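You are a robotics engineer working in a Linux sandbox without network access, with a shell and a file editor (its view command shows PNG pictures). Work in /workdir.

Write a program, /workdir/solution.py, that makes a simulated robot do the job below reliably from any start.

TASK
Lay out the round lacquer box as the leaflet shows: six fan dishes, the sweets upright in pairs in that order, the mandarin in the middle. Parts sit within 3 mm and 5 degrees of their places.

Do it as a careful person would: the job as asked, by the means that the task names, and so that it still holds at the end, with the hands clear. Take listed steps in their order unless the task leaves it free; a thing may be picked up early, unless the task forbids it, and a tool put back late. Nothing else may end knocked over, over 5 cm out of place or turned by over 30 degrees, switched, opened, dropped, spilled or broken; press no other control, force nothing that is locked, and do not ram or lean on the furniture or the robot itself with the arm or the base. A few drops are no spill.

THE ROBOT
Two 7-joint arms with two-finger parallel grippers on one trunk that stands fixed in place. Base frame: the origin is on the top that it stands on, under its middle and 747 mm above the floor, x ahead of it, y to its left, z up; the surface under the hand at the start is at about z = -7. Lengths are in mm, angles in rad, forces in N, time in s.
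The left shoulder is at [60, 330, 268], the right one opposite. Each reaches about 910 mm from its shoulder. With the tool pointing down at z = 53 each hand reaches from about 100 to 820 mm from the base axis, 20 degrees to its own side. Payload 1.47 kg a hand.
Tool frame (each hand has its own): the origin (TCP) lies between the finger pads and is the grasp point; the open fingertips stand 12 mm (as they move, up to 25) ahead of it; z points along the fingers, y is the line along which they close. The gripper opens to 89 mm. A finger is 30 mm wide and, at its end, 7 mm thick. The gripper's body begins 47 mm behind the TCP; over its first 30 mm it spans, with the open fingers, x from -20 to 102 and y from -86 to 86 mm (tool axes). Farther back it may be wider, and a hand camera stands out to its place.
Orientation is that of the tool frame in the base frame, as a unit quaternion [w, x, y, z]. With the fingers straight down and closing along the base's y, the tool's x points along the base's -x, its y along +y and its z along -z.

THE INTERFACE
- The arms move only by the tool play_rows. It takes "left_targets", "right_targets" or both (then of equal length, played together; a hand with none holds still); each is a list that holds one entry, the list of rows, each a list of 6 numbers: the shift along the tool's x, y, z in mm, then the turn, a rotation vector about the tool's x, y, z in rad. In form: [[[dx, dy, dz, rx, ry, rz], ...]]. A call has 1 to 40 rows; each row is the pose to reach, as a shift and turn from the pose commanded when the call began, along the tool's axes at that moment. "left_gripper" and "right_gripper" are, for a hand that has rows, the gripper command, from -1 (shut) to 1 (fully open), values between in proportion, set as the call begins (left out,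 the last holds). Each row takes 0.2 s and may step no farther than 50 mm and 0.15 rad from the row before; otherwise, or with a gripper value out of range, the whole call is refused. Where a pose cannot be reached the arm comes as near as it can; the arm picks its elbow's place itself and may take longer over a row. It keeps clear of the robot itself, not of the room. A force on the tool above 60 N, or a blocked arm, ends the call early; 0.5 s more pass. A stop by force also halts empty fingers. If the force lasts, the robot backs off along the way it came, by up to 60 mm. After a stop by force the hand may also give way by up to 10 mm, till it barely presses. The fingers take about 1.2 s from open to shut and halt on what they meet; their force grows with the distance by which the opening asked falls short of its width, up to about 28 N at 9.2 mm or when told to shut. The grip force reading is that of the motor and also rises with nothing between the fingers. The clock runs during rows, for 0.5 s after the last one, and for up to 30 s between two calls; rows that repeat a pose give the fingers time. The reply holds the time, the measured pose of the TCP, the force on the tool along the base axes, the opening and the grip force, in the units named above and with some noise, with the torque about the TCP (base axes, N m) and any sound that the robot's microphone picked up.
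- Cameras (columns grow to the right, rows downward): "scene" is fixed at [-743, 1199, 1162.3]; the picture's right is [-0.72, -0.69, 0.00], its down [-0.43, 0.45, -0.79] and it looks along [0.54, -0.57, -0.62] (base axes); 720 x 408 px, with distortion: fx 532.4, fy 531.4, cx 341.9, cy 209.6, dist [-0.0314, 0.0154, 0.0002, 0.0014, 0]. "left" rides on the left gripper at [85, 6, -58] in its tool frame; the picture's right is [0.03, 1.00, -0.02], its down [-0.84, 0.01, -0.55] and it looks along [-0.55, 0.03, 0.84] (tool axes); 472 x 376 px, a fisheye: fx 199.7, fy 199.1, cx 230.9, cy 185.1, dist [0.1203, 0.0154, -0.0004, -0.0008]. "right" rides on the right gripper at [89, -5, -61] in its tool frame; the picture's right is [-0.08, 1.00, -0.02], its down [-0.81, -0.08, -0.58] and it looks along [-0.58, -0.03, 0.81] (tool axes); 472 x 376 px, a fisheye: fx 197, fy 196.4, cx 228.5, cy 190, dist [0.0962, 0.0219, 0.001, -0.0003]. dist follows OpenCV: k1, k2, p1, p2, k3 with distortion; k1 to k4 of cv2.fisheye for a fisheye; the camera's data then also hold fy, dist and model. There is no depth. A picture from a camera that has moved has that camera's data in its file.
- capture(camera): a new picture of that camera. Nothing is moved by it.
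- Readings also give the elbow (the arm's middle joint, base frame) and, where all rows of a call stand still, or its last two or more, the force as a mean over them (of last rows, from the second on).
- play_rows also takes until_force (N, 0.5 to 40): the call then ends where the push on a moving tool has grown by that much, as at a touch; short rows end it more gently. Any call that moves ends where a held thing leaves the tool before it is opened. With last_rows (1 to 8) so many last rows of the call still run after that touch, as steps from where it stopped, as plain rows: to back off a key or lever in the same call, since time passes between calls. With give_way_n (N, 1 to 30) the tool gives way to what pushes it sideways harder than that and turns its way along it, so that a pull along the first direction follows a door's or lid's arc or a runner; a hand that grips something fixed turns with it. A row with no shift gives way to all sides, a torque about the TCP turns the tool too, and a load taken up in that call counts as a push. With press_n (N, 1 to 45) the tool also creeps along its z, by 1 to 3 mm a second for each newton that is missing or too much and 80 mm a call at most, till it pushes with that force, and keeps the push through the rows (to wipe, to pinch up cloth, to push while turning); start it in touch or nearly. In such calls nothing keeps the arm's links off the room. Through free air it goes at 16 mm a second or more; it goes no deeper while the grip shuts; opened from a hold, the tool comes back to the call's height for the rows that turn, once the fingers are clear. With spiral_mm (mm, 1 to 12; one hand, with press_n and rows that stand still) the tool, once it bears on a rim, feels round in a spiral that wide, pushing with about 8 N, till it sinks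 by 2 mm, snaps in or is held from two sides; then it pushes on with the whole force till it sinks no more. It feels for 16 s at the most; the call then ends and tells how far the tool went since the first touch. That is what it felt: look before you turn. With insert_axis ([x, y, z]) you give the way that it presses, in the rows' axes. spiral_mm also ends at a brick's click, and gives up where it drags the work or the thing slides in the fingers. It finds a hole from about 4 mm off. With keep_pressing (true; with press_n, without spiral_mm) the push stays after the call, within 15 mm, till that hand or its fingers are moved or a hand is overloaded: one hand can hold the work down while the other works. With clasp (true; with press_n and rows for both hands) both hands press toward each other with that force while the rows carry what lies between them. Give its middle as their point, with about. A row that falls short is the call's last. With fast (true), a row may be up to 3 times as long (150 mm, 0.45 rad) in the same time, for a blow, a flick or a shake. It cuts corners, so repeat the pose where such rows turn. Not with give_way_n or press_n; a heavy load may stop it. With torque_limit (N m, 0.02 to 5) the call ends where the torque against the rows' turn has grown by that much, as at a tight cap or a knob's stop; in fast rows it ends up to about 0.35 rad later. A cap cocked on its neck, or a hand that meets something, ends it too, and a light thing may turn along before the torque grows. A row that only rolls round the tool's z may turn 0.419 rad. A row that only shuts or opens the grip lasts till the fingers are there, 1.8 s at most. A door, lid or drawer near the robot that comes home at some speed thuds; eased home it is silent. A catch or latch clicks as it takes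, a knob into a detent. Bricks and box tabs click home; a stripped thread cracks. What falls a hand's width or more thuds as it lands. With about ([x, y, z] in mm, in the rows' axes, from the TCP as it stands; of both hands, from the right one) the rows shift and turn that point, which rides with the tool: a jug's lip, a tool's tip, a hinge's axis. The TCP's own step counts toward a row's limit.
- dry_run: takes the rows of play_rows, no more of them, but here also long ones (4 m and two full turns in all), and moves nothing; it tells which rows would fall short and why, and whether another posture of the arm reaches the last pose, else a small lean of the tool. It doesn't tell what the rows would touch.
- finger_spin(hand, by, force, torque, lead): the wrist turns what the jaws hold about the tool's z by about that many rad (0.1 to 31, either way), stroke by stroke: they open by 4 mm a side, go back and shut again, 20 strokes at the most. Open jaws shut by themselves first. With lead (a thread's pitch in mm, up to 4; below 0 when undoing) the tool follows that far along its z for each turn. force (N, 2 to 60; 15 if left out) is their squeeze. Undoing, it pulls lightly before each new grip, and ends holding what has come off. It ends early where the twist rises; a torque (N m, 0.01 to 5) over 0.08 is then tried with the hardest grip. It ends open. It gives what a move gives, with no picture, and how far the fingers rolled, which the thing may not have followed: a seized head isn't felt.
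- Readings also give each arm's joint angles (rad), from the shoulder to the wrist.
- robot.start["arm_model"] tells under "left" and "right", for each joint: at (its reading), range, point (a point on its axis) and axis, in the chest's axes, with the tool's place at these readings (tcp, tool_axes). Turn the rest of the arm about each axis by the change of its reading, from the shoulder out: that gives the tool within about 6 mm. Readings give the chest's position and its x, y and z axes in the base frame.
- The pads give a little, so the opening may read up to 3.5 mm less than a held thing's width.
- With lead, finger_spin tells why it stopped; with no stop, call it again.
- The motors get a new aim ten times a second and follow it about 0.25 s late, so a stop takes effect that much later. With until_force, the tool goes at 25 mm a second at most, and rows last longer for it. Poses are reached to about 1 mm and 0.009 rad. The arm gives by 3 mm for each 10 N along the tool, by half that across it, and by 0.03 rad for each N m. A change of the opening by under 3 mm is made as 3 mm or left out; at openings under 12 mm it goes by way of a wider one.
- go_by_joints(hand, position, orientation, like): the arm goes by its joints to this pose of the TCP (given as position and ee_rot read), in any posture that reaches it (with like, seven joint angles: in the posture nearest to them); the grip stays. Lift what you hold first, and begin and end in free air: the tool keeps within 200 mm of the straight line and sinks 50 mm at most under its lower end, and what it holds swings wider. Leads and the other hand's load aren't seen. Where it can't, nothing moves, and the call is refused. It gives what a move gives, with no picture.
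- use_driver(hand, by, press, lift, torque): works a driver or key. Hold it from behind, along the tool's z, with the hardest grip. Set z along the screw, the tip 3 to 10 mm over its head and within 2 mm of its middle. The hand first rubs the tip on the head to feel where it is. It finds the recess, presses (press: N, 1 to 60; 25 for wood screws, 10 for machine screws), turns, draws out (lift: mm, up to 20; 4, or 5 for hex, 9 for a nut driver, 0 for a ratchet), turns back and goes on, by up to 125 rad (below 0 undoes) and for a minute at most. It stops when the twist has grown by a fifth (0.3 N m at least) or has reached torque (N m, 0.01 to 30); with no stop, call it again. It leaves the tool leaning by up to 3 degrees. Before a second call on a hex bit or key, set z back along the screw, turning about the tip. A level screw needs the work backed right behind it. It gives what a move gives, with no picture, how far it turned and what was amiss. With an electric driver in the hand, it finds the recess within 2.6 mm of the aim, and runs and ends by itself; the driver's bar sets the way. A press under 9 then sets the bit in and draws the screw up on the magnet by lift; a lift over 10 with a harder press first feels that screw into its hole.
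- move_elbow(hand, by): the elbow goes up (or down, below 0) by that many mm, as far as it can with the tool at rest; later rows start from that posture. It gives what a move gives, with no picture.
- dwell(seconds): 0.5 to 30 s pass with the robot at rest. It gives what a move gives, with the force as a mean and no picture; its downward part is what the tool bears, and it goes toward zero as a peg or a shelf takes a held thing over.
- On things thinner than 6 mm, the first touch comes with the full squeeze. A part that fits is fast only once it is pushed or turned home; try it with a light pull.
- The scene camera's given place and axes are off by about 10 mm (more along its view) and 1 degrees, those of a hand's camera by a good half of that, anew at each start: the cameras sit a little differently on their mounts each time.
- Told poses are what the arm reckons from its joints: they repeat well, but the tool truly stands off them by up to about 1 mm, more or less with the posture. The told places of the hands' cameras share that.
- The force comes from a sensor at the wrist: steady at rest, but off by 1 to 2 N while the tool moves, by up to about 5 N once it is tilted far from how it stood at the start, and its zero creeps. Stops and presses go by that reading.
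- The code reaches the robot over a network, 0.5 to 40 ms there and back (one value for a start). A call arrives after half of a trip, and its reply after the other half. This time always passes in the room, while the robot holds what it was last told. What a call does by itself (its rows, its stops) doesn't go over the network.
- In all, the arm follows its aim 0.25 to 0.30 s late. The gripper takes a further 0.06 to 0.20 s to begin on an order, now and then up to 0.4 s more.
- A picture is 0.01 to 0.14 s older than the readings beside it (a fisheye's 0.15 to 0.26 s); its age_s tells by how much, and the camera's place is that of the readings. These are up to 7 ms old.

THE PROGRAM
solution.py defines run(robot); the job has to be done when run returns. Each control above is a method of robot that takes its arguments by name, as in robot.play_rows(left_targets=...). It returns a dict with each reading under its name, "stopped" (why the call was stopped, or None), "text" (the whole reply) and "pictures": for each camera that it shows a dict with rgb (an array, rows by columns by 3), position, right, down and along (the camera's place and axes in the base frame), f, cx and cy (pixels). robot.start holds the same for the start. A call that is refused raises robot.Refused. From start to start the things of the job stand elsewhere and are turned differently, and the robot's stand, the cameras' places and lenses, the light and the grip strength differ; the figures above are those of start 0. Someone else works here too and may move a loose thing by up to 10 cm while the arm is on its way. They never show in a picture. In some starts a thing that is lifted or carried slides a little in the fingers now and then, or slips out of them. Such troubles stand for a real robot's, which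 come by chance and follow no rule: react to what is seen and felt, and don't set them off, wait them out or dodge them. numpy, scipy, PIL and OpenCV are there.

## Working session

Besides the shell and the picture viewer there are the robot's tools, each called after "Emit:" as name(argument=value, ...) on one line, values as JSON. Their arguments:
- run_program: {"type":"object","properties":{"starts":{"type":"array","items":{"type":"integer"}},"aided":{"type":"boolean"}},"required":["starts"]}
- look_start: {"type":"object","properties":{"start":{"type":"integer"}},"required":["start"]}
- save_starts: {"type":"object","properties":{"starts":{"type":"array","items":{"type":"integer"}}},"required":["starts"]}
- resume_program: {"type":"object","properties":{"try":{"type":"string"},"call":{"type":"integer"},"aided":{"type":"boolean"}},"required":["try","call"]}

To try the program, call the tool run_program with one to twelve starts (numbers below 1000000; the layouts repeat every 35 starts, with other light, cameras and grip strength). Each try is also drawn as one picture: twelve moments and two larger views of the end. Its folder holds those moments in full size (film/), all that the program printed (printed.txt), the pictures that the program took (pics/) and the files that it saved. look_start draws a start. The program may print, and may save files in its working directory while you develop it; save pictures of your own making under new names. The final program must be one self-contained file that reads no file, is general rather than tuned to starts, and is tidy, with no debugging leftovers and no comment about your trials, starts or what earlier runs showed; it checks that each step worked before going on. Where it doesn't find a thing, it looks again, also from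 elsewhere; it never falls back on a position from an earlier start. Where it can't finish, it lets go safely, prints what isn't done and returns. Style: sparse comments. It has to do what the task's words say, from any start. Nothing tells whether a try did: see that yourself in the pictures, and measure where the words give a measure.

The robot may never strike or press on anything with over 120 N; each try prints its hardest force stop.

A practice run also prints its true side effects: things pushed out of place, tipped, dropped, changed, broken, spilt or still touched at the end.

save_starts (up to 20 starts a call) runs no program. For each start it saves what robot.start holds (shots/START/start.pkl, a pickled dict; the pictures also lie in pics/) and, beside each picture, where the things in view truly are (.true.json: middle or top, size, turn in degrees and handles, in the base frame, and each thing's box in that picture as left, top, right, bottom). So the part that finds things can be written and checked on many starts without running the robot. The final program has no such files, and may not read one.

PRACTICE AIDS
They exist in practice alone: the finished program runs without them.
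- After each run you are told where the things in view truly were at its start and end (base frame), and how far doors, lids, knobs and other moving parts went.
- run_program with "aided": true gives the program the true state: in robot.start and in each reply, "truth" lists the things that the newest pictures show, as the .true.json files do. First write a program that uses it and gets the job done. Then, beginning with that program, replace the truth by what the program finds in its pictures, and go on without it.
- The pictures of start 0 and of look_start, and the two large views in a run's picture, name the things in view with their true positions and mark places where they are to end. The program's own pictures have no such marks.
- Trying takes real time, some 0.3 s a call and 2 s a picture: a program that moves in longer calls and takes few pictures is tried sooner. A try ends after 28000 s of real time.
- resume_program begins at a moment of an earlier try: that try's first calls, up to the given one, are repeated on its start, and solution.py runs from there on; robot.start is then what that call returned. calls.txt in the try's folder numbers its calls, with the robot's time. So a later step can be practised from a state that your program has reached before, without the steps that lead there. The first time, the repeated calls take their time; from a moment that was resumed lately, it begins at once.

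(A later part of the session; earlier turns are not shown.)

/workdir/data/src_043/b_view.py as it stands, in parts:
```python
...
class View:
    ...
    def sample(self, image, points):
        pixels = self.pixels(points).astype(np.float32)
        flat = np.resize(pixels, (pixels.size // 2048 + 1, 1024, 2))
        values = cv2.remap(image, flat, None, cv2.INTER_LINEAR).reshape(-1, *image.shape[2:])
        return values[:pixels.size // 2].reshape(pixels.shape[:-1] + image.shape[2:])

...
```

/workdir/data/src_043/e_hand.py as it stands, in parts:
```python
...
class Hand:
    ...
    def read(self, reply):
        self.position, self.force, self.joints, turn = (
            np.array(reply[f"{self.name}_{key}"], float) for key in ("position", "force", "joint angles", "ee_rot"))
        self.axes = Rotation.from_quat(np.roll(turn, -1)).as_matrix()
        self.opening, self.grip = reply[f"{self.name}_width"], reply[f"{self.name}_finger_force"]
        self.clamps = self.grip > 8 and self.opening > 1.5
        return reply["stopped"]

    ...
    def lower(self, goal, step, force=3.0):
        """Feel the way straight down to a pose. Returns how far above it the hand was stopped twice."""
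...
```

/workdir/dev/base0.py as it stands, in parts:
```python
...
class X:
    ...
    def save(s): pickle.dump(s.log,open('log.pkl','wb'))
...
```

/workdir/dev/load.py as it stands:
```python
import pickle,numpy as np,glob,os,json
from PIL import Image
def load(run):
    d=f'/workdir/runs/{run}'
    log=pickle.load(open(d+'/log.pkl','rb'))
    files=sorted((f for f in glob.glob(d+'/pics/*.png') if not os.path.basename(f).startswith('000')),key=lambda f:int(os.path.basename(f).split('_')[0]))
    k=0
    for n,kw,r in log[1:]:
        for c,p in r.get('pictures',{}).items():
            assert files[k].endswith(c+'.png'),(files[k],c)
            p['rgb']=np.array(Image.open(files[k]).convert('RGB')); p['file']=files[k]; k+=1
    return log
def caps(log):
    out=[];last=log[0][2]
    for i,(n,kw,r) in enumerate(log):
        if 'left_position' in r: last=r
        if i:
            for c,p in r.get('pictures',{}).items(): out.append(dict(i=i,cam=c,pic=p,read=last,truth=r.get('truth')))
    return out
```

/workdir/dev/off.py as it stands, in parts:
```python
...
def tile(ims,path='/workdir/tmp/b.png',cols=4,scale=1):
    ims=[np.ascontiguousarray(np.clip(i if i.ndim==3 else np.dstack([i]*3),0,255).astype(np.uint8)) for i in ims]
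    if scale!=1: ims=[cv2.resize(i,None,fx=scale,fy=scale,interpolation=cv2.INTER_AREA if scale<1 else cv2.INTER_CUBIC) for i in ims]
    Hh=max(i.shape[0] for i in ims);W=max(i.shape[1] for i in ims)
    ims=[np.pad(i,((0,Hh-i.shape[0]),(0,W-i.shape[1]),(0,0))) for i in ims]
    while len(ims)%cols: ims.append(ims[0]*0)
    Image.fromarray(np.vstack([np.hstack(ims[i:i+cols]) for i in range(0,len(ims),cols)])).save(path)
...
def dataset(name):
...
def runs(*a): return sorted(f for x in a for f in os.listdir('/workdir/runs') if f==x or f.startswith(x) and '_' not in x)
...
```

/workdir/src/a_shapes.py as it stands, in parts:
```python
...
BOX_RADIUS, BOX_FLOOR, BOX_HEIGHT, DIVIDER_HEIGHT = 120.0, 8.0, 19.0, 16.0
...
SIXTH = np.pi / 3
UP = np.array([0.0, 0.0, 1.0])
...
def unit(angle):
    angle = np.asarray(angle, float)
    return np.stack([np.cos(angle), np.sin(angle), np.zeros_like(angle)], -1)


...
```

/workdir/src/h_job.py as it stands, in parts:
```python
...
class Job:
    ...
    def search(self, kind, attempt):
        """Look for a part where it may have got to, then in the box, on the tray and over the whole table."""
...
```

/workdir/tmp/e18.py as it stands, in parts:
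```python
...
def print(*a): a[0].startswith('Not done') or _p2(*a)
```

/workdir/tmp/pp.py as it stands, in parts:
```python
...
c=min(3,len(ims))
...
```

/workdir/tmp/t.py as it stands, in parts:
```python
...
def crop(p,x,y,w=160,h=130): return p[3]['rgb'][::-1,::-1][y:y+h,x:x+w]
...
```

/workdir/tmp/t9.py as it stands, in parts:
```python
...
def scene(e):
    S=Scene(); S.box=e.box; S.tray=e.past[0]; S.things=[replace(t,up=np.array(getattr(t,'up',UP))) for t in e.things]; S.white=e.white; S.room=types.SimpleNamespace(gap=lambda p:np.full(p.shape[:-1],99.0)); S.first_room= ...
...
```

```bash
cd /workdir && sed -n 1,128p src/c_fit.py; grep -n "def box_lines" -B2 -A32 src/a_shapes.py
```

```text
STEP = 0.25
GOLD, BROWN, CREAM = np.array([[0.0, 1.0, -0.6], [-0.3, 1.0, -1.0], [0.8, 0.7, -0.9]])
DIVIDER_RADII = np.linspace(58, 106, 10)


def profiles(view, image, points, normals, length):
    """The image along each normal."""
    steps = np.arange(-round(length / STEP), round(length / STEP) + 1) * STEP
    line = points[:, None] + steps[:, None] * normals[:, None]
    return ndimage.gaussian_filter1d(view.sample(image, line), 1.5, axis=1)


def peaks(response):
    index = response[:, 1:-1].argmax(1) + 1
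    before, top, after = (response[np.arange(len(response)), index + k] for k in (-1, 0, 1))
    shift = np.clip((before - after) / (2 * np.minimum(before + after - 2 * top, -1e-6)), -1, 1)
    return (index + shift - response.shape[1] // 2) * STEP, np.where(top >= np.maximum(before, after), top, 0)


def line_tracer(tints, flank=3.0):
    """Finds where a thin line crosses each normal that is stronger in its tint than both its sides."""
    def trace(view, points, normals, reach):
        colours = profiles(view, view.rgb, points, normals, reach + flank)
        level, k = (colours * np.reshape(tints, (-1, 1, 3))).sum(2), round(flank / STEP)
        left, middle, right = level[:, :-2 * k], level[:, k:-k], level[:, 2 * k:]
        shift, strength = peaks(middle - (left + right) / 4 - np.maximum(left, right) / 2)
        return shift, True, strength > 3
    return trace


def trace_edge(view, points, normals, reach, flank=2.5):
    """Finds where round a closed outline a thing's own colour has given way to that of its background."""
    colours = profiles(view, view.plain_chroma, points, normals, reach + flank)
    seen = view.sees(points + np.linspace(-1, 1, 5)[:, None, None] * (reach + flank) * normals).all(0)
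    k, weights = round(flank / STEP), seen[:, None, None] + 1e-6
    colours, weights = (ndimage.gaussian_filter1d(a, 2, axis=0, mode="wrap") for a in (colours * weights, weights))
    colours = colours / weights * [1, 1, 0.2]
    colours -= colours[:, -k:].mean(1, keepdims=True)
    change = colours[:, :k].mean(1, keepdims=True)
    own = (colours * change).sum(2) / ((change ** 2).sum(2) + 1e-9)
    return np.clip((own - 0.35) / 0.3, -0.5, 0.5).sum(1) * STEP, seen, np.linalg.norm(change[:, 0], axis=1) > 0.03


def fit_outline(views, outline, trace, start, spread, reaches, past=()):
    """Fit `outline(values, view)` to what `trace` finds across it, in ever narrower bands.

    Returns the values and the share of the points in view that agree with them.
    """
    values, spread = np.array(start, float), np.array(spread, float)
    for reach in reaches:
        marks, in_view = [], 0
        for view in views:
            points, normals, tangents = outline(values, view)
            shift, seen, found = trace(view, points, normals, reach)
            seen = seen & view.sees(points, past)
            planes = normalised(np.cross(points + shift[:, None] * normals - view.position, tangents))
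            marks.append((seen & found, planes[seen & found] @ view.axes))
            in_view += seen.sum()

        def misses(trial):
            parts = []
            for view, (used, planes) in zip(views, marks):
                rays = normalised(outline(trial, view)[0][used] - view.position) @ view.axes
                parts.append(view.focal[0] * (rays * planes).sum(1))
            return np.concatenate(parts + [0.5 * (trial - start) / spread])

        result = optimize.least_squares(misses, values, loss="cauchy", f_scale=0.25 * reach, x_scale=spread,
                                        ftol=1e-5, max_nfev=25)
        values = result.x
    pixel = np.mean([np.linalg.norm(outline(values, view)[0].mean(0) - view.position) / view.focal[0] for view in views])
    agree = np.abs(result.fun[:-len(values)]) < max(1.0, 0.8 / pixel)
    return values, agree.sum() / max(in_view, len(points) / 4)


def box_lines(box, dishes=()):
    """The beads, dividers and dish rims of the box, unscaled in its own frame: points, normals, tints."""
    lines = [(radius * CIRCLE + BEAD_HEIGHT * UP, CIRCLE, GOLD) for radius in (RING_BEAD, RIM_BEAD)]
    filled = [dish.place[0] for dish in dishes]
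    for cell in range(6):
        if cell not in filled and (cell + 1) % 6 not in filled:
            out = np.tile(unit((cell + 0.5) * SIXTH), (len(DIVIDER_RADII), 1))
            lines.append((DIVIDER_RADII[:, None] * out + (BOX_FLOOR + DIVIDER_HEIGHT) / 2 * UP, np.cross(UP, out), BROWN))
    for dish in dishes:
        at, yaw = turned(dish.at - box.at, -box.yaw) / box.scale, dish.yaw - box.yaw
        lines.append((at + turned(RIM_POINTS[::2], yaw), turned(RIM_NORMALS[::2], yaw), CREAM))
    return [np.concatenate([np.broadcast_to(line[k], line[0].shape) for line in lines]) for k in range(3)]


def posed_lines(points, normals, at, yaw, scale):
    normals = turned(normals, yaw)
    return at + scale * turned(points, yaw), normals, np.cross(UP, normals)


def fit_mount(views, error, box, height_spread, reaches):
    """Fit the error of the camera's mount together with the empty box, seen with the wrist rolled."""
    points, normals, tints = box_lines(box)

    def outline(values, view):
        view.correct(values[:6])
        return posed_lines(points, normals, values[6:9], *values[9:])

    start = np.r_[error, box.at, box.yaw, box.scale]
    spread = np.r_[[6.0] * 3, [0.01] * 3, 10, 10, height_spread, 0.1, 0.05]
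    values, share = fit_outline(views, outline, line_tracer(tints), start, spread, reaches)
    for view in views:
        view.correct(values[:6])
    return values[:6], Box(values[6:9], *values[9:]), share


def fit_box(views, box, lines, past=(), reaches=(3, 2)):
    points, normals, tints = lines

    def outline(values, view):
        return posed_lines(points, normals, values[:3], values[3], box.scale)

    values, share = fit_outline(views, outline, line_tracer(tints), np.r_[box.at, box.yaw], [3, 3, 0.3, 0.02], reaches, past)
    return Box(values[:3], values[3], box.scale), share


def seek_box(views, box, lines, turns, past=()):
    """Fits from a rough place and from several turns, as one wall is easily taken for the next."""
    at = fit_box(views, box, lines, past, (10, 6, 4))[0].at
    return [fit_box(views, Box(at, box.yaw + turn, box.scale), lines, past, (4, 3, 2)) for turn in np.radians(turns)]


def best_fit(fits):
    return max(fits, key=lambda fit: fit[1])
```

```bash
cd /workdir && grep -E " box |TURN|PLAN" runs/044_start170/notes.txt | sed -E 's/ +/ /g; s/(PLAN [a-z]+|TURN [-0-9.]+).*/\1/; s/ box True//; s/E\[.*\]//' | tr '\n' ';' | cut -c1-6000
```

```text
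52/p15 0.92  0.4deg;89/p22 0.99  0.4deg;120/p32 PLAN dish;158/p41 PLAN dish;169/p43 0.97  0.5deg;180/p44 0.99  0.7deg;181/p44 PLAN dish;192/p46 0.89  0.4deg;203/p47 0.97  0.8deg;204/p47 PLAN dish;215/p49 0.62  0.7deg;226/p50 0.97  0.7deg;227/p50 PLAN dish;242/p52 0.87  0.8deg;252/p53 0.96  0.6deg;256/p53 PLAN dish;270/p55 0.48  0.4deg;281/p56 0.98  0.6deg;282/p56 TURN 2.09;286/p57 0.93  0.6deg;298/p58 0.65  0.3deg;310/p60 0.88  0.3deg;313/p61 0.95  0.1deg;314/p61 PLAN dish;328/p63 0.55  0.2deg;339/p64 0.94  0.0deg;340/p64 PLAN sesam;373/p66 0.92  0.1deg;385/p67 0.93  0.2deg;390/p68 0.94  0.2deg;398/p69 0.94  0.2deg;399/p69 PLAN sesam;418/p71 0.93  0.1deg;430/p72 0.96  0.1deg;435/p73 0.95  0.2deg;443/p74 0.95  0.3deg;444/p74 PLAN green;461/p76 0.95  0.0deg;472/p77 0.93  0.1deg;479/p78 0.95  0.2deg;488/p79 0.98  0.2deg;489/p79 PLAN green;507/p81 0.98  0.2deg;519/p82 0.96  0.2deg;524/p83 0.95  0.2deg;532/p84 0.95  0.2deg;533/p84 TURN -2.09;537/p85 0.96  0.2deg;549/p86 0.76  0.8deg;561/p88 0.62  0.8deg;564/p89 0.86  0.8deg;565/p89 PLAN cocoa;582/p91 0.88  0.9deg;594/p92 0.93  0.9deg;599/p93 0.96  0.9deg;607/p94 0.96  0.9deg;608/p94 PLAN cocoa;625/p96 0.88  0.8deg;636/p97 0.95  0.8deg;641/p98 0.96  0.8deg;650/p99 0.96  0.9deg;651/p99 PLAN rose;668/p101 0.95  0.8deg;679/p102 0.96  0.9deg;686/p103 0.95  0.8deg;695/p104 0.97  0.8deg;696/p104 PLAN rose;715/p106 0.99  0.7deg;727/p107 0.98  0.8deg;736/p108 0.97  0.5deg;744/p109 0.97  0.5deg;748/p109 TURN -2.09;753/p110 0.94  0.8deg;765/p111 0.85  1.0deg;777/p113 0.88  1.1deg;780/p114 0.91  1.0deg;781/p114 PLAN almon;798/p116 0.92  1.0deg;810/p117 0.98  1.0deg;815/p118 0.95  1.0deg;824/p119 0.96  1.1deg;825/p119 PLAN almon;844/p121 0.93  1.1deg;856/p122 0.97  1.1deg;861/p123 0.96  1.1deg;870/p124 0.94  1.1deg;871/p124 PLAN taro;890/p126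 0.99  1.0deg;904/p127 0.96  1.1deg;916/p128 0.95  1.1deg;925/p129 0.96  1.1deg;926/p129 TURN -2.09;933/p130 0.98  1.1deg;945/p131 0.82  1.3deg;957/p133 0.87  1.2deg;960/p134 0.86  1.2deg;965/p135 0.93  1.2deg;973/p136 0.95  1.2deg;974/p136 PLAN taro;991/p138 0.92  1.3deg;1003/p139 0.95  1.2deg;1008/p140 0.95  1.3deg;1016/p141 0.96  1.3deg;1023/p142 0.95  1.3deg;1031/p143 0.95  1.3deg;1032/p143 TURN -2.25;1036/p144 0.98  1.3deg;1049/p145 0.57  1.7deg;1061/p147 0.64  1.8deg;1064/p148 0.92  1.9deg;1065/p148 PLAN manda;1077/p150 0.61  1.8deg;1088/p151 0.93  1.9deg;1096/p153 0.92  1.9deg;1099/p154 0.95  2.0deg;1102/p155 0.92  1.9deg;1105/p156 0.93  1.9deg;1108/p157 0.90  2.0deg;1111/p158 0.95  2.0deg;1114/p159 0.94  2.1deg;1117/p160 0.94  2.0deg;1120/p161 0.99  2.0deg;1123/p162 0.95  2.0deg;1126/p163 0.95  2.0deg;1129/p164 0.95  2.0deg;1132/p165 0.95  2.0deg;1135/p166 0.90  2.0deg;1140/p167 0.96  2.0deg;1148/p168 0.97  2.0deg;1153/p169 0.95  2.0deg;1161/p170 0.95  2.0deg;1166/p171 0.96  2.1deg;1175/p172 0.95  2.1deg;1179/p173 0.97  2.1deg;1187/p174 0.97  2.1deg;1192/p175 0.96  2.0deg;1201/p176 0.96  2.0deg;1205/p177 0.96  2.0deg;1214/p178 0.97  2.0deg;1219/p179 0.95  2.0deg;1227/p180 0.94  2.0deg;1234/p181 0.96  1.9deg;1242/p182 0.95  1.9deg;1249/p183 0.96  2.0deg;1258/p184 0.96  1.9deg;1262/p185 0.96  2.0deg;1271/p186 0.97  2.0deg;1279/p187 0.95  1.9deg;1288/p188 0.94  1.9deg;1296/p190 0.94  1.9deg;1299/p191 0.95  2.0deg;1302/p192 0.89  1.9deg;1305/p193 0.96  2.0deg;1308/p194 0.96  2.0deg;1311/p195 0.97  2.0deg;1314/p196 0.95  2.0deg;1317/p197 0.96  2.0deg;1320/p198 0.99  2.1deg;1323/p199 0.94  2.0deg;1326/p200 0.95  2.0deg;1329/p201 0.95  2.0deg;1332/p202 0.98  2.0deg;1335/p203 0.89  1.9deg;
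```

```bash
cd /workdir && cat tmp/pp.py; for r in $(ls runs | grep -E "^04[234]"); do n=$(grep -c TURN runs/$r/notes.txt); if [ $n -gt 0 ]; then python - $r <<'E'
import sys,re
r=sys.argv[1]; out=[]; cur=[]
for l in open(f'runs/{r}/notes.txt'):
    m=re.search(r'TURN ([-0-9.]+)',l)
    if m:
        out.append(f'[{sum(cur[-4:])/max(1,len(cur[-4:])):.1f}] {m[1]}'); cur=[]
    m=re.search(r' box True.* ([-0-9.]+)deg',l)
    if m: cur.append(float(m[1]))
print(r,' '.join(out),f'[{sum(cur[-4:])/max(1,len(cur[-4:])):.1f}]')
E
fi; done
```

```text
import sys,glob,numpy as np,cv2
from PIL import Image
ims=[]
for a in sys.argv[1:]:
    if not a.isdigit(): run=a; continue
    f=[x for x in sorted(glob.glob(f'/workdir/runs/{run}/pics/*.png'),key=lambda f:int(f.split('/')[-1].split('_')[0])) if not x.split('/')[-1].startswith('000')][int(a)-1]; im=np.array(Image.open(f).convert('RGB')); cv2.putText(im,f'{run} p{a}',(3,14),0,0.5,(255,255,0),1); ims.append(im)
c=min(3,len(ims))
while len(ims)%c: ims.append(ims[0]*0)
Image.fromarray(np.vstack([np.hstack(ims[i:i+c]) for i in range(0,len(ims),c)])).save('/workdir/tmp/b.png')
042_start83 [0.6] 1.31 [-0.2] 1.83 [-0.6] 2.60 [-0.2] 0.55 [-0.4]
042_start85 [-0.2] 2.09 [-0.3] -2.09 [-0.2] 2.09 [-0.4] -2.10 [-0.1]
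043_start135 [0.2] 2.09 [-0.9] -2.09 [0.8] -2.09 [1.1] 2.06 [1.1]
044_start135 [1.0] 2.09 [0.3] -2.09 [0.9] -2.09 [1.1] 2.03 [0.8]
044_start143 [-0.3] 1.31 [-0.2] -2.09 [-0.1] -0.79 [-0.1] 1.54 [-0.1]
044_start151 [-0.2] 1.05 [-0.2] 1.31 [-0.3] -2.29 [0.0]
044_start153 [-0.2] 1.31 [-0.2] 2.09 [0.1] 2.60 [-0.4] 0.36 [-0.9]
044_start170 [0.6] 2.09 [0.2] -2.09 [0.6] -2.09 [1.1] -2.09 [1.3] -2.25 [2.0]
```

```bash
cd /workdir && python tmp/pp.py 044_start170 150 153 138 && python - <<'E'
from PIL import Image
im=Image.open('/workdir/tmp/b.png'); w=472
ims=[im.crop((i*w+86,20,i*w+386,300)).resize((600,560),Image.BICUBIC) for i in range(3)]
o=Image.new('RGB',(1800,560))
for i,x in enumerate(ims): o.paste(x,(600*i,0))
o.save('/workdir/tmp/c.png')
E
```

```text
(no output)
```

View /workdir/tmp/c.png

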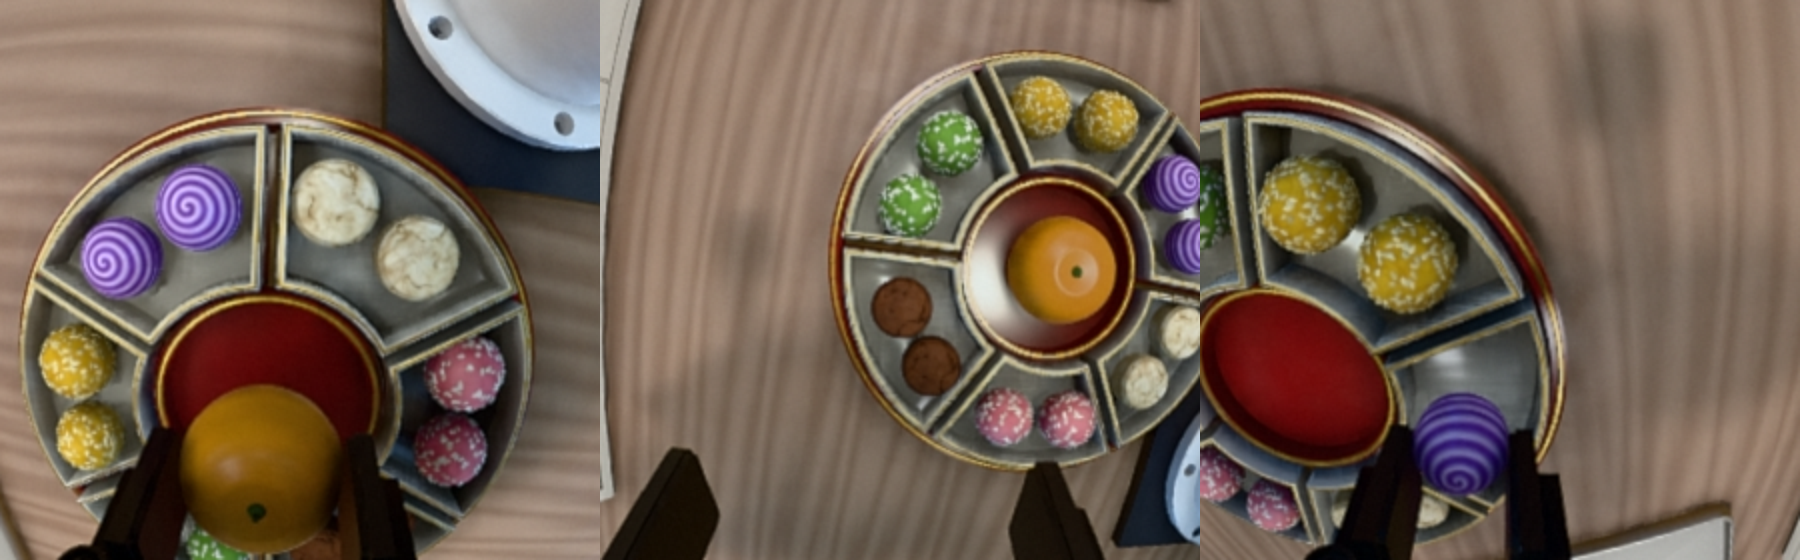

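```bash
cd /workdir && python - <<'E'
import os,re,numpy as np
rows=[]
for r in sorted(os.listdir('runs')):
    if not re.match(r'0(3[5-9]|4)',r) or not os.path.exists(f'runs/{r}/notes.txt'): continue
    t=open(f'runs/{r}/notes.txt').read()
    if 'TURN' in t or 'SABOT' in t: continue
    e=[float(x) for x in re.findall(r' box True.* ([-0-9.]+)deg',t)]
    m=[float(x) for x in re.findall(r'mount.* ([-0-9.]+)deg',t)]
    if len(e)<30: continue
    rows.append((int(r.split('start')[1])%35,r,m[2],m[-1],np.mean(e[2:8]),np.mean(e[-10:])))
for x in sorted(rows): print(x[0],x[1][-12:],*[f'{v:5.2f}' for v in x[2:]])
a=np.array([x[2:] for x in rows]); print(a.mean(0),a.std(0),(a[:,3]-a[:,:2].mean(1)).std(), (a[:,0]-a[:,1]).std())
E
cat dev/off.py
```

```text
0 043_start105  0.50  0.30  0.62  0.86
0 044_start140  0.50  0.60  0.72  0.17
1 043_start106  0.20 -0.10 -0.12 -0.24
1 044_start141 -0.10 -0.10 -0.23 -0.44
2 043_start107  0.00  0.10  0.27 -0.04
4 043_start109  0.60  0.50  0.68  0.81
5 043_start110 -0.00  0.00 -0.03 -0.07
6 036_start6 -0.50  0.20 -0.23 -0.29
6 039_start41 -0.40 -0.00 -0.03 -0.32
6 044_start146  0.10 -0.10 -0.17 -0.37
8 044_start148  0.30  0.10  0.38  0.32
10 043_start115  0.60  0.80  0.62  0.79
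11 036_start11  0.00 -0.10  0.13 -0.32
12 042_start82  0.40 -0.00 -0.12  0.17
14 039_start49  0.90  0.60 -0.18  0.36
14 042_start84  0.30  1.00  0.90  0.44
16 042_start86  0.40  0.40  0.32 -0.15
16 043_start121  0.30  0.60  0.72  0.39
16 044_start156  0.70  0.70  0.70  0.41
17 036_start17  0.50 -0.10  0.43  0.14
17 039_start52 -0.20 -0.50 -0.80 -0.01
17 042_start87 -0.10 -0.10  0.03 -0.13
18 036_start18  0.50  0.40  0.53  0.36
18 039_start53  0.70  0.50  0.33 -0.24
18 042_start88  0.10  0.30  0.10  0.34
18 044_start158  0.60  0.40  0.43  0.29
19 042_start89 -0.40  0.00 -0.33 -0.19
20 039_start55  0.40 -0.00  0.43 -0.16
20 042_start90  0.20  0.30  0.20  0.49
21 039_start56 -0.10 -0.00  0.22  0.00
21 042_start91  0.40 -0.50 -0.03  0.50
22 042_start92  1.00  0.90  0.78  0.19
23 042_start93  0.40  0.40  0.40  0.95
26 043_start131  0.40 -0.00  0.05  0.10
27 039_start62  0.20  0.10  0.30  0.29
28 043_start133 -0.00  0.10  0.40  0.12
29 039_start64  0.60  0.60  0.67  0.52
29 044_start169 -0.10  0.80  0.17  0.14
31 039_start66 -0.00 -0.20 -0.07  0.30
32 043_start137  0.70  0.70  0.83  0.60
33 043_start138  0.40  0.20  0.13  0.49
34 039_start34  0.60  0.30  0.65  0.84
[0.27619048 0.24047619 0.25714286 0.2002381 ] [0.34696612 0.35527288 0.37033059 0.36362912] 0.31096040243427486 0.3315342606524921
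# offline harness: loads src modules and builds Views from logs
import sys,glob,pickle,types; sys.path.insert(0,'/workdir/dev')
from load import *
from PIL import Image
for _f in sorted(glob.glob('/workdir/src/*.py')): exec(compile(open(_f).read(),_f,'exec'),globals())
np.set_printoptions(precision=2,suppress=True,linewidth=190)
def fakehand(start,name):
    q=start[name+'_ee_rot']; R=Rotation.from_quat([*q[1:],q[0]]).as_matrix(); p,A=camera_place(start['pictures'][name])
    return types.SimpleNamespace(name=name,mount=(R.T@(p-start[name+'_position']),R.T@A),mount_error=np.zeros(6),opening=88.7,base=np.array([60,330 if name=='left' else -330,0.]),wood=np.zeros(2),table=-5.0)
def views(run,cal=None):
    L=load(run); H={n:fakehand(L[0][2],n) for n in('left','right')}; V=[]
    if cal:
        for n in H: H[n].mount_error=np.array(cal.get(n,np.zeros(6)))
    for c in caps(L):
        if c['cam']=='scene': continue
        h=H[c['cam']]; h.opening=c['read'][c['cam']+'_width']; v=View(c['pic'],h); v.truth=c['truth']; v.i=c['i']; v.read=c['read']; V.append(v)
    return L,H,V
def tile(ims,path='/workdir/tmp/b.png',cols=4,scale=1):
    ims=[np.ascontiguousarray(np.clip(i if i.ndim==3 else np.dstack([i]*3),0,255).astype(np.uint8)) for i in ims]
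    if scale!=1: ims=[cv2.resize(i,None,fx=scale,fy=scale,interpolation=cv2.INTER_AREA if scale<1 else cv2.INTER_CUBIC) for i in ims]
    Hh=max(i.shape[0] for i in ims);W=max(i.shape[1] for i in ims)
    ims=[np.pad(i,((0,Hh-i.shape[0]),(0,W-i.shape[1]),(0,0))) for i in ims]
    while len(ims)%cols: ims.append(ims[0]*0)
    Image.fromarray(np.vstack([np.hstack(ims[i:i+cols]) for i in range(0,len(ims),cols)])).save(path)
def cal011(s):
    c=pickle.load(open('/workdir/tmp/cal.pkl','rb')); return {n:c[s,n][:6] for n in('left','right') if (s,n) in c}
def setup011(s):
    c=pickle.load(open('/workdir/tmp/cal2.pkl','rb')); L,H,V=views(f'011_start{s}',{n:c[s,n][:6] for n in('left','right') if (s,n) in c})
    x=c.get((s,'left'),c[s,'right']); B=Box(x[6:9],x[9],x[10])
    for n in H: H[n].wood=wood_chroma([v for v in V if v.hand.name==n],B)
    S=[v for n in H for v in [w for w in V if w.hand.name==n][:3]]
    return L,H,V,S,B
def truths(V,key):
    out=[]
    for v in V:
        for t in v.truth or []:
            if any(k in t['name'] for k in key) and 'centre' in t and not any(o['name']==t['name'] and np.hypot(*(np.array(o['centre'])-t['centre'])[:2])<5 for o in out): out.append(t)
    return out
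def dish_truth(t):
    s=t['size'][0]/106.4; yaw=np.radians(t['yaw']+90); return Thing('dish',np.r_[t['centre'][:2],t['foot_top_z'][0]]+(DISH_MIDDLE-79.3)*s*unit(yaw),yaw)
def obj(d):
    if d is None: return None
    d=dict(d); return globals()[d.pop('cls')](**d)
class LView(View):
    @cached_property
    def rgb(s): return s.raw.astype(np.float32)
def dataset(name):
    D=pickle.load(open(f'/workdir/data/{name}.pkl' if os.path.exists(f'/workdir/data/{name}.pkl') else f'/workdir/runs/{name}/data.pkl','rb')); L=load(name); H={n:types.SimpleNamespace(**h) for n,h in D['hands'].items()}; V=[]
    for v in D['views']:
        h=H[v['hand']]; h.opening=v['opening']; r=L[v['i']][2]; w=LView(r['pictures'][h.name],h); w.raw=r['pictures'][h.name]['rgb']; del w.rgb; w.truth=r.get('truth'); w.i=v['i']; V.append(w)
    for k in('hand','track','box','detect','guess','confirm'):
        for e in D.setdefault(k,[]):
            e['n']=e['v'][0]+1; e['v']=[V[i] for i in e['v']]
            for f in('was','now','box'):
                if f in e: e[f]=obj(e[f])
            for f in('past','things','held'):
                if f in e: e[f]=[obj(x) for x in e[f]]
        D[k]=[types.SimpleNamespace(**e) for e in D[k]]
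    D['views']=V; D['log']=L; D['hands']=H
    return types.SimpleNamespace(**D)
def overlay(v,pts,crop=None,zoom=3,colors=((0,255,0),(255,0,255),(0,200,255)),mask=True):
    im=v.rgb*(0.6+0.4*v.unhidden[...,None]) if mask else v.rgb
    im=cv2.resize(im,None,fx=zoom,fy=zoom,interpolation=cv2.INTER_CUBIC); P=[]
    for p,c in zip(pts,colors):
        q=(v.pixels(p)+0.5)*zoom-0.5; P.append(q)
        for x,y in q: cv2.circle(im,(int(round(x)),int(round(y))),1,c,-1)
    if crop:
        c=(P[0].min(0)+P[0].max(0))/2; w,h=crop if isinstance(crop,tuple) else (crop,crop)
        im=cv2.getRectSubPix(np.clip(im,0,255).astype(np.uint8),(w,h),(float(c[0]),float(c[1])))
    return im
def sil(t,v): return t.at+silhouette(t,v)[0] if t.kind!='dish' else t.at+t.scale*turned(RIM_POINTS,t.yaw)
def runs(*a): return sorted(f for x in a for f in os.listdir('/workdir/runs') if f==x or f.startswith(x) and '_' not in x)
def drop(V):
    for v in V:
        for k in('rgb','unhidden','chroma','plain_chroma'): v.__dict__.pop(k,None)
```

```bash
cd /workdir && python - <<'E'
import os,re,numpy as np
A=[]
for r in sorted(os.listdir('runs')):
    if not re.match(r'0(3[5-9]|4)',r) or not os.path.exists(f'runs/{r}/notes.txt'): continue
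    t=open(f'runs/{r}/notes.txt').read()
    t=t[:t.find('PLAN sesam')]
    A+=[float(x) for x in re.findall(r'track dish True.* ([-0-9.]+)deg',t)]
A=np.array(A); A=A[abs(A)<2]; print(len(A),A.mean(),A.std())
E
python - <<'E'
import json,glob
f=sorted(glob.glob('/workdir/shots/*/pics/*scene.true.json')+glob.glob('/workdir/shots/*/*scene*.true.json'))
print(len(f),f[:2])
T=json.load(open(f[0]))
print(type(T), T.keys() if isinstance(T,dict) else '')
for t in (T if isinstance(T,list) else T.get('things',[])):
    if 'lacquer' in t['name'] or 'place' in str(t).lower(): print(t)
E
```

```text
1185 0.22388185654008438 0.43038021014287964
35 ['/workdir/shots/0/pics/000_scene.true.json', '/workdir/shots/1/pics/000_scene.true.json']
<class 'dict'> dict_keys(['time_s', 'things'])
{'name': 'round lacquer box', 'centre': [345.0, 169.0, 4.0], 'size': [255.0, 255.0, 20.0], 'yaw': -86.0, 'tilt': 0, 'foot_top_z': [-7.0, 14.0], 'box': [284, 182, 334, 230]}
```

```bash
cd /workdir && grep -n "def stands" -A16 src/g_plan.py; grep -n "def viewpoints" -A14 src/g_plan.py; grep -n "def handy_turn" -B8 -A40 src/g_plan.py; python - <<'E'
import os,re,numpy as np
A={'left':[],'right':[]}
for r in sorted(os.listdir('runs')):
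    if not re.match(r'0(3[5-9]|4)',r) or not os.path.exists(f'runs/{r}/notes.txt'): continue
    t=open(f'runs/{r}/notes.txt').read()
    for h in A:
        m=re.findall(r'mount '+h+r' \[(.*?)\] \[(.*?)\] E.* ([-0-9.]+)deg',t)
        if m: A[h].append([*map(float,(m[-1][0]+' '+m[-1][1]).split()),float(m[-1][2])])
np.set_printoptions(precision=2,suppress=True)
for h in A:
    a=np.array(A[h]); z=-0.56*a[:,4]+0.83*a[:,5]; print(h,len(a),a.mean(0),a.std(0),'about z',z.mean().round(2),z.std().round(2),'corr',np.corrcoef(z,a[:,6])[0,1].round(2))
E
```

```text
203:    def stands(self, hand, ideal):
204-        """Poses beside some ideal ones from which to take a picture, and their costs."""
205-        shifts = np.concatenate([np.zeros((1, 3))] + [reach * CIRCLE[::9] for reach in (35, 80, 140, 210)])
206-        poses = ideal[:, None] + np.pad(shifts, ((0, 0), (0, 2)))
207-        costs = self.risk(hand, poses, FULLY_OPEN) + stretch(hand, poses[..., :3]) / 4 + span(shifts) / 60
208-        costs += shortfall(self.scene.room.gap(hand.carried(poses, lattice([-15, 15], [-50, 0, 50], [20]).reshape(-1, 3))), 10, 6)
209-        return poses.reshape(-1, 5), costs.ravel()
210-
211-    def viewpoints(self, hand, at, height, turn):
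212-        """Poses from which the hand's camera looks down on a place, past the fingers, and their costs."""
213-        yaws = turn + np.linspace(0, 2 * np.pi, 12, endpoint=False)
214-        ideal = hand.poses(at * [1, 1, 0] + height * UP - tool_axes(yaws, 0.3) @ hand.mount[0], yaws, 0.3)
215-        poses, costs = self.stands(hand, ideal)
216-        sights = normalised(at - hand.carried(poses, hand.mount[0][None])[:, 0])
217-        low_in_picture = (sights * (hand.frame(poses) @ hand.mount[1][:, 1])).sum(1)
218-        return poses, costs + (excess(low_in_picture + 0.1) / 0.06) ** 2
219-
211:    def viewpoints(self, hand, at, height, turn):
212-        """Poses from which the hand's camera looks down on a place, past the fingers, and their costs."""
213-        yaws = turn + np.linspace(0, 2 * np.pi, 12, endpoint=False)
214-        ideal = hand.poses(at * [1, 1, 0] + height * UP - tool_axes(yaws, 0.3) @ hand.mount[0], yaws, 0.3)
215-        poses, costs = self.stands(hand, ideal)
216-        sights = normalised(at - hand.carried(poses, hand.mount[0][None])[:, 0])
217-        low_in_picture = (sights * (hand.frame(poses) @ hand.mount[1][:, 1])).sum(1)
218-        return poses, costs + (excess(low_in_picture + 0.1) / 0.06) ** 2
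219-
220-    def picks(self, hand, thing, grasp, yaws):
221-        """The poses at which a part can be taken, with the best opening for each and its cost."""
222-        poses, bodies = grasp.poses(hand, thing.at, yaws), self.scene.bodies(thing.at, thing)
223-        openings = grasp.width + np.array([14, 8, 3])
224-        costs = np.array([self.finger_risk(hand, poses, opening, bodies, wanted, 1.2) + cost
225-                          for opening, wanted, cost in zip(openings, (3.0, 2.5, 0.5), (0, 0.4, 4))])
272-                          for cost, start, end in zip(costs, starts, ends) if cost < COST_LIMIT]
273-        return moves
274-
275-    def cramp(self, at):
276-        """How awkward a place is for both hands."""
277-        nearest = min(span(at - hand.base) for hand in self.hands)
278-        return min(stretch(hand, at) for hand in self.hands) + excess(200 - nearest) / 10
279-
280:    def handy_turn(self, keys):
281-        """The turn of the box that brings the first of these places to hand, and the next ones if it can."""
282-        box = self.scene.box
283-
284-        def cost(turn):
285-            cramps = np.array([self.cramp(replace(box, yaw=box.yaw + turn).place(key).at) for key in keys])
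286-            later = np.minimum(cramps / self.cramp_limit, 1) @ 0.7 ** np.arange(len(keys))
287-            return 2 * cramps[0] + 3 * later + 0.4 * (abs(turn) + abs(wrapped(box.yaw + turn - self.scene.first_yaw)))
288-
289-        return min(np.radians([k for k in range(-120, 121, 15) if abs(k) > 15]), key=cost)
290-
291-    def arc(self, hand, dish, grasp, turn):
292-        """The poses by which a dish takes the box round with it."""
293-        box, turns = self.scene.box, np.linspace(0, turn, int(abs(turn) / 0.3) + 2)
294-        way = grasp.poses(hand, box.at + turned(dish.at - box.at, turns), dish.yaw + turns - grasp.turn)
295-        way[:, 3] = np.unwrap(way[:, 3])
296-        return way
297-
298-    def box_turns(self, turn):
299-        """Ways to turn the box where it stands, with a dish for a handle, by preference an empty one."""
300-        scene, moves = self.scene, []
301-        for hand, dish in product(self.hands, scene.dishes_in_box()):
302-            for grasp in (grasp for grasp in dish_grasps(dish, True) if grasp.width > 20):
303-                way = self.arc(hand, dish, grasp, turn)
304-                _, (opening,), (cost,) = self.picks(hand, dish, grasp, np.array([dish.yaw - grasp.turn]))
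305-                cost += (self.risk(hand, way, opening) + self.misgiving(hand, way, self.failed))[1:].max()
306-                cost += grasp.cost + len(scene.parts(dish.at, dish, 35))
307-                moves.append(Move(cost, hand, dish, grasp, opening, way[0], replace(dish, yaw=dish.yaw + turn), way[-1], True))
308-        return [move for move in moves if move.cost < COST_LIMIT]
309-
310-    def spare_places(self, thing, targets):
311-        """Free spots, on the table or for a sweet on the tray, from where some hand can go on to the box."""
312-        scene, spots = self.scene, level_grid(0, step=12).reshape(-1, 3)
313-        room = {"dish": 75, "mandarin": 50}.get(thing.kind, 30)
314-        if thing.kind in SWEETS:
315-            gaps = np.where(scene.tray_gap(spots) < -30, scene.set_gap(spots, thing), 0)
316-        else:
317-            gaps = np.min([scene.set_gap(spots, thing), scene.tray_gap(spots), stand_gap(spots), scene.room.gap(spots)], 0)
318-
319-        onward = np.min([stretch(hand, spots) + min(stretch(hand, target.at) for target in targets)
320-                         for hand in self.hands], 0)
left 75 [-1.11 -0.58  0.31 -0.11  0.13 -0.28  0.2 ] [3.33 3.41 7.52 0.32 0.41 0.37 0.35] about z -0.31 0.41 corr -0.43
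right 75 [ 0.39  0.94 -0.55 -0.06  0.17 -0.19  0.23] [3.12 3.31 6.99 0.33 0.32 0.35 0.38] about z -0.25 0.37 corr -0.28
```

```bash
cd /workdir && python tmp/k5.py 039 042 043 044 2>&1 | grep common > tmp/o.txt; python - <<'E'
import re,numpy as np
A=[]
for l in open('/workdir/tmp/o.txt'):
    n=l.split()[0]; turn='TURN' in open(f'/workdir/runs/{n}/notes.txt').read()
    p=[float(x) for x in re.search(r'rad\) \[(.*?)\]',l)[1].split()]
    A.append([turn,*p,float(l.split()[-1])])
    if abs(p[2])>0.85 or turn: print(n,turn,p)
A=np.array(A); np.set_printoptions(precision=2,suppress=True)
for t in (0,1): a=A[A[:,0]==t,1:]; print(t,len(a),a.mean(0),a.std(0))
E
```

```text
039_start50 True [-0.3, 0.2, 0.2, 0.3]
039_start59 True [0.0, -0.8, -0.5, 0.5]
042_start83 True [0.0, 0.1, 0.7, 0.4]
042_start85 True [-0.5, -0.4, 0.4, 0.1]
042_start93 False [0.1, -0.6, -1.3, 0.1]
043_start105 False [0.3, -0.1, -1.2, 0.5]
043_start109 False [-0.8, -0.6, -1.0, 0.3]
043_start115 False [0.1, -0.4, -1.0, 0.4]
043_start135 True [0.1, -0.5, -1.5, 0.4]
043_start137 False [-0.2, -0.2, -1.0, 0.7]
044_start135 True [-0.1, -0.3, -0.5, 0.6]
044_start141 False [-0.0, 0.1, 1.2, 0.7]
044_start143 True [-0.3, -0.1, -0.1, 0.2]
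044_start146 False [-0.0, -0.1, 1.1, 0.3]
044_start151 True [-0.4, 0.1, -0.1, 0.8]
044_start153 True [-0.4, -0.1, 1.7, 0.5]
044_start170 True [-0.3, -0.5, -2.1, 0.2]
0 38 [-0.17 -0.16 -0.18  0.43  0.57] [0.37 0.31 0.57 0.17 0.18]
1 10 [-0.22 -0.23 -0.18  0.4   0.5 ] [0.19 0.31 1.02 0.2  0.1 ]
```

```bash
cd /workdir && cat > tmp/d1.py <<'E'
exec(open('/workdir/dev/off.py').read())
ims=[]
for name in runs(*sys.argv[1:]):
    D=dataset(name)
    e=[e for e in D.track if e.was.kind=='mandarin' and e.was.place==() and len(e.v)==1][-1]; v=e.v[0]; B=e.box
    row=[]
    for cell in range(6):
        out=unit(B.yaw+(cell+.5)*SIXTH); n=np.cross(UP,out)
        P=B.at+B.scale*(np.linspace(46,120,100)[:,None,None]*out+DIVIDER_HEIGHT*UP)+np.linspace(-8,8,49)[None,:,None]*n
        im=v.sample(v.rgb,P); im=255*(im/255)**0.6; im[:4,24]=(0,255,0); im[-4:,24]=(0,255,0); im[:,0]=0; row.append(im)
    ims.append(np.hstack(row)); print(name,v.position-B.at)
tile(ims,cols=3,scale=2)
E
python tmp/d1.py 044
```

```text
044_start135 [ -1.96   1.34 178.42]
044_start140 [  2.66  -2.78 178.39]
044_start141 [  3.75  -4.77 176.37]
044_start143 [ -4.49   7.04 179.98]
044_start146 [ -3.78   0.11 179.4 ]
044_start148 [ -0.38  -4.04 174.96]
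044_start151 [  3.98   1.2  187.12]
044_start153 [  3.63   7.38 184.42]
044_start156 [  1.27   0.48 174.67]
044_start158 [ -1.96   3.05 177.05]
044_start169 [ -1.08  -4.01 170.89]
044_start170 [  2.92   8.52 172.56]
```

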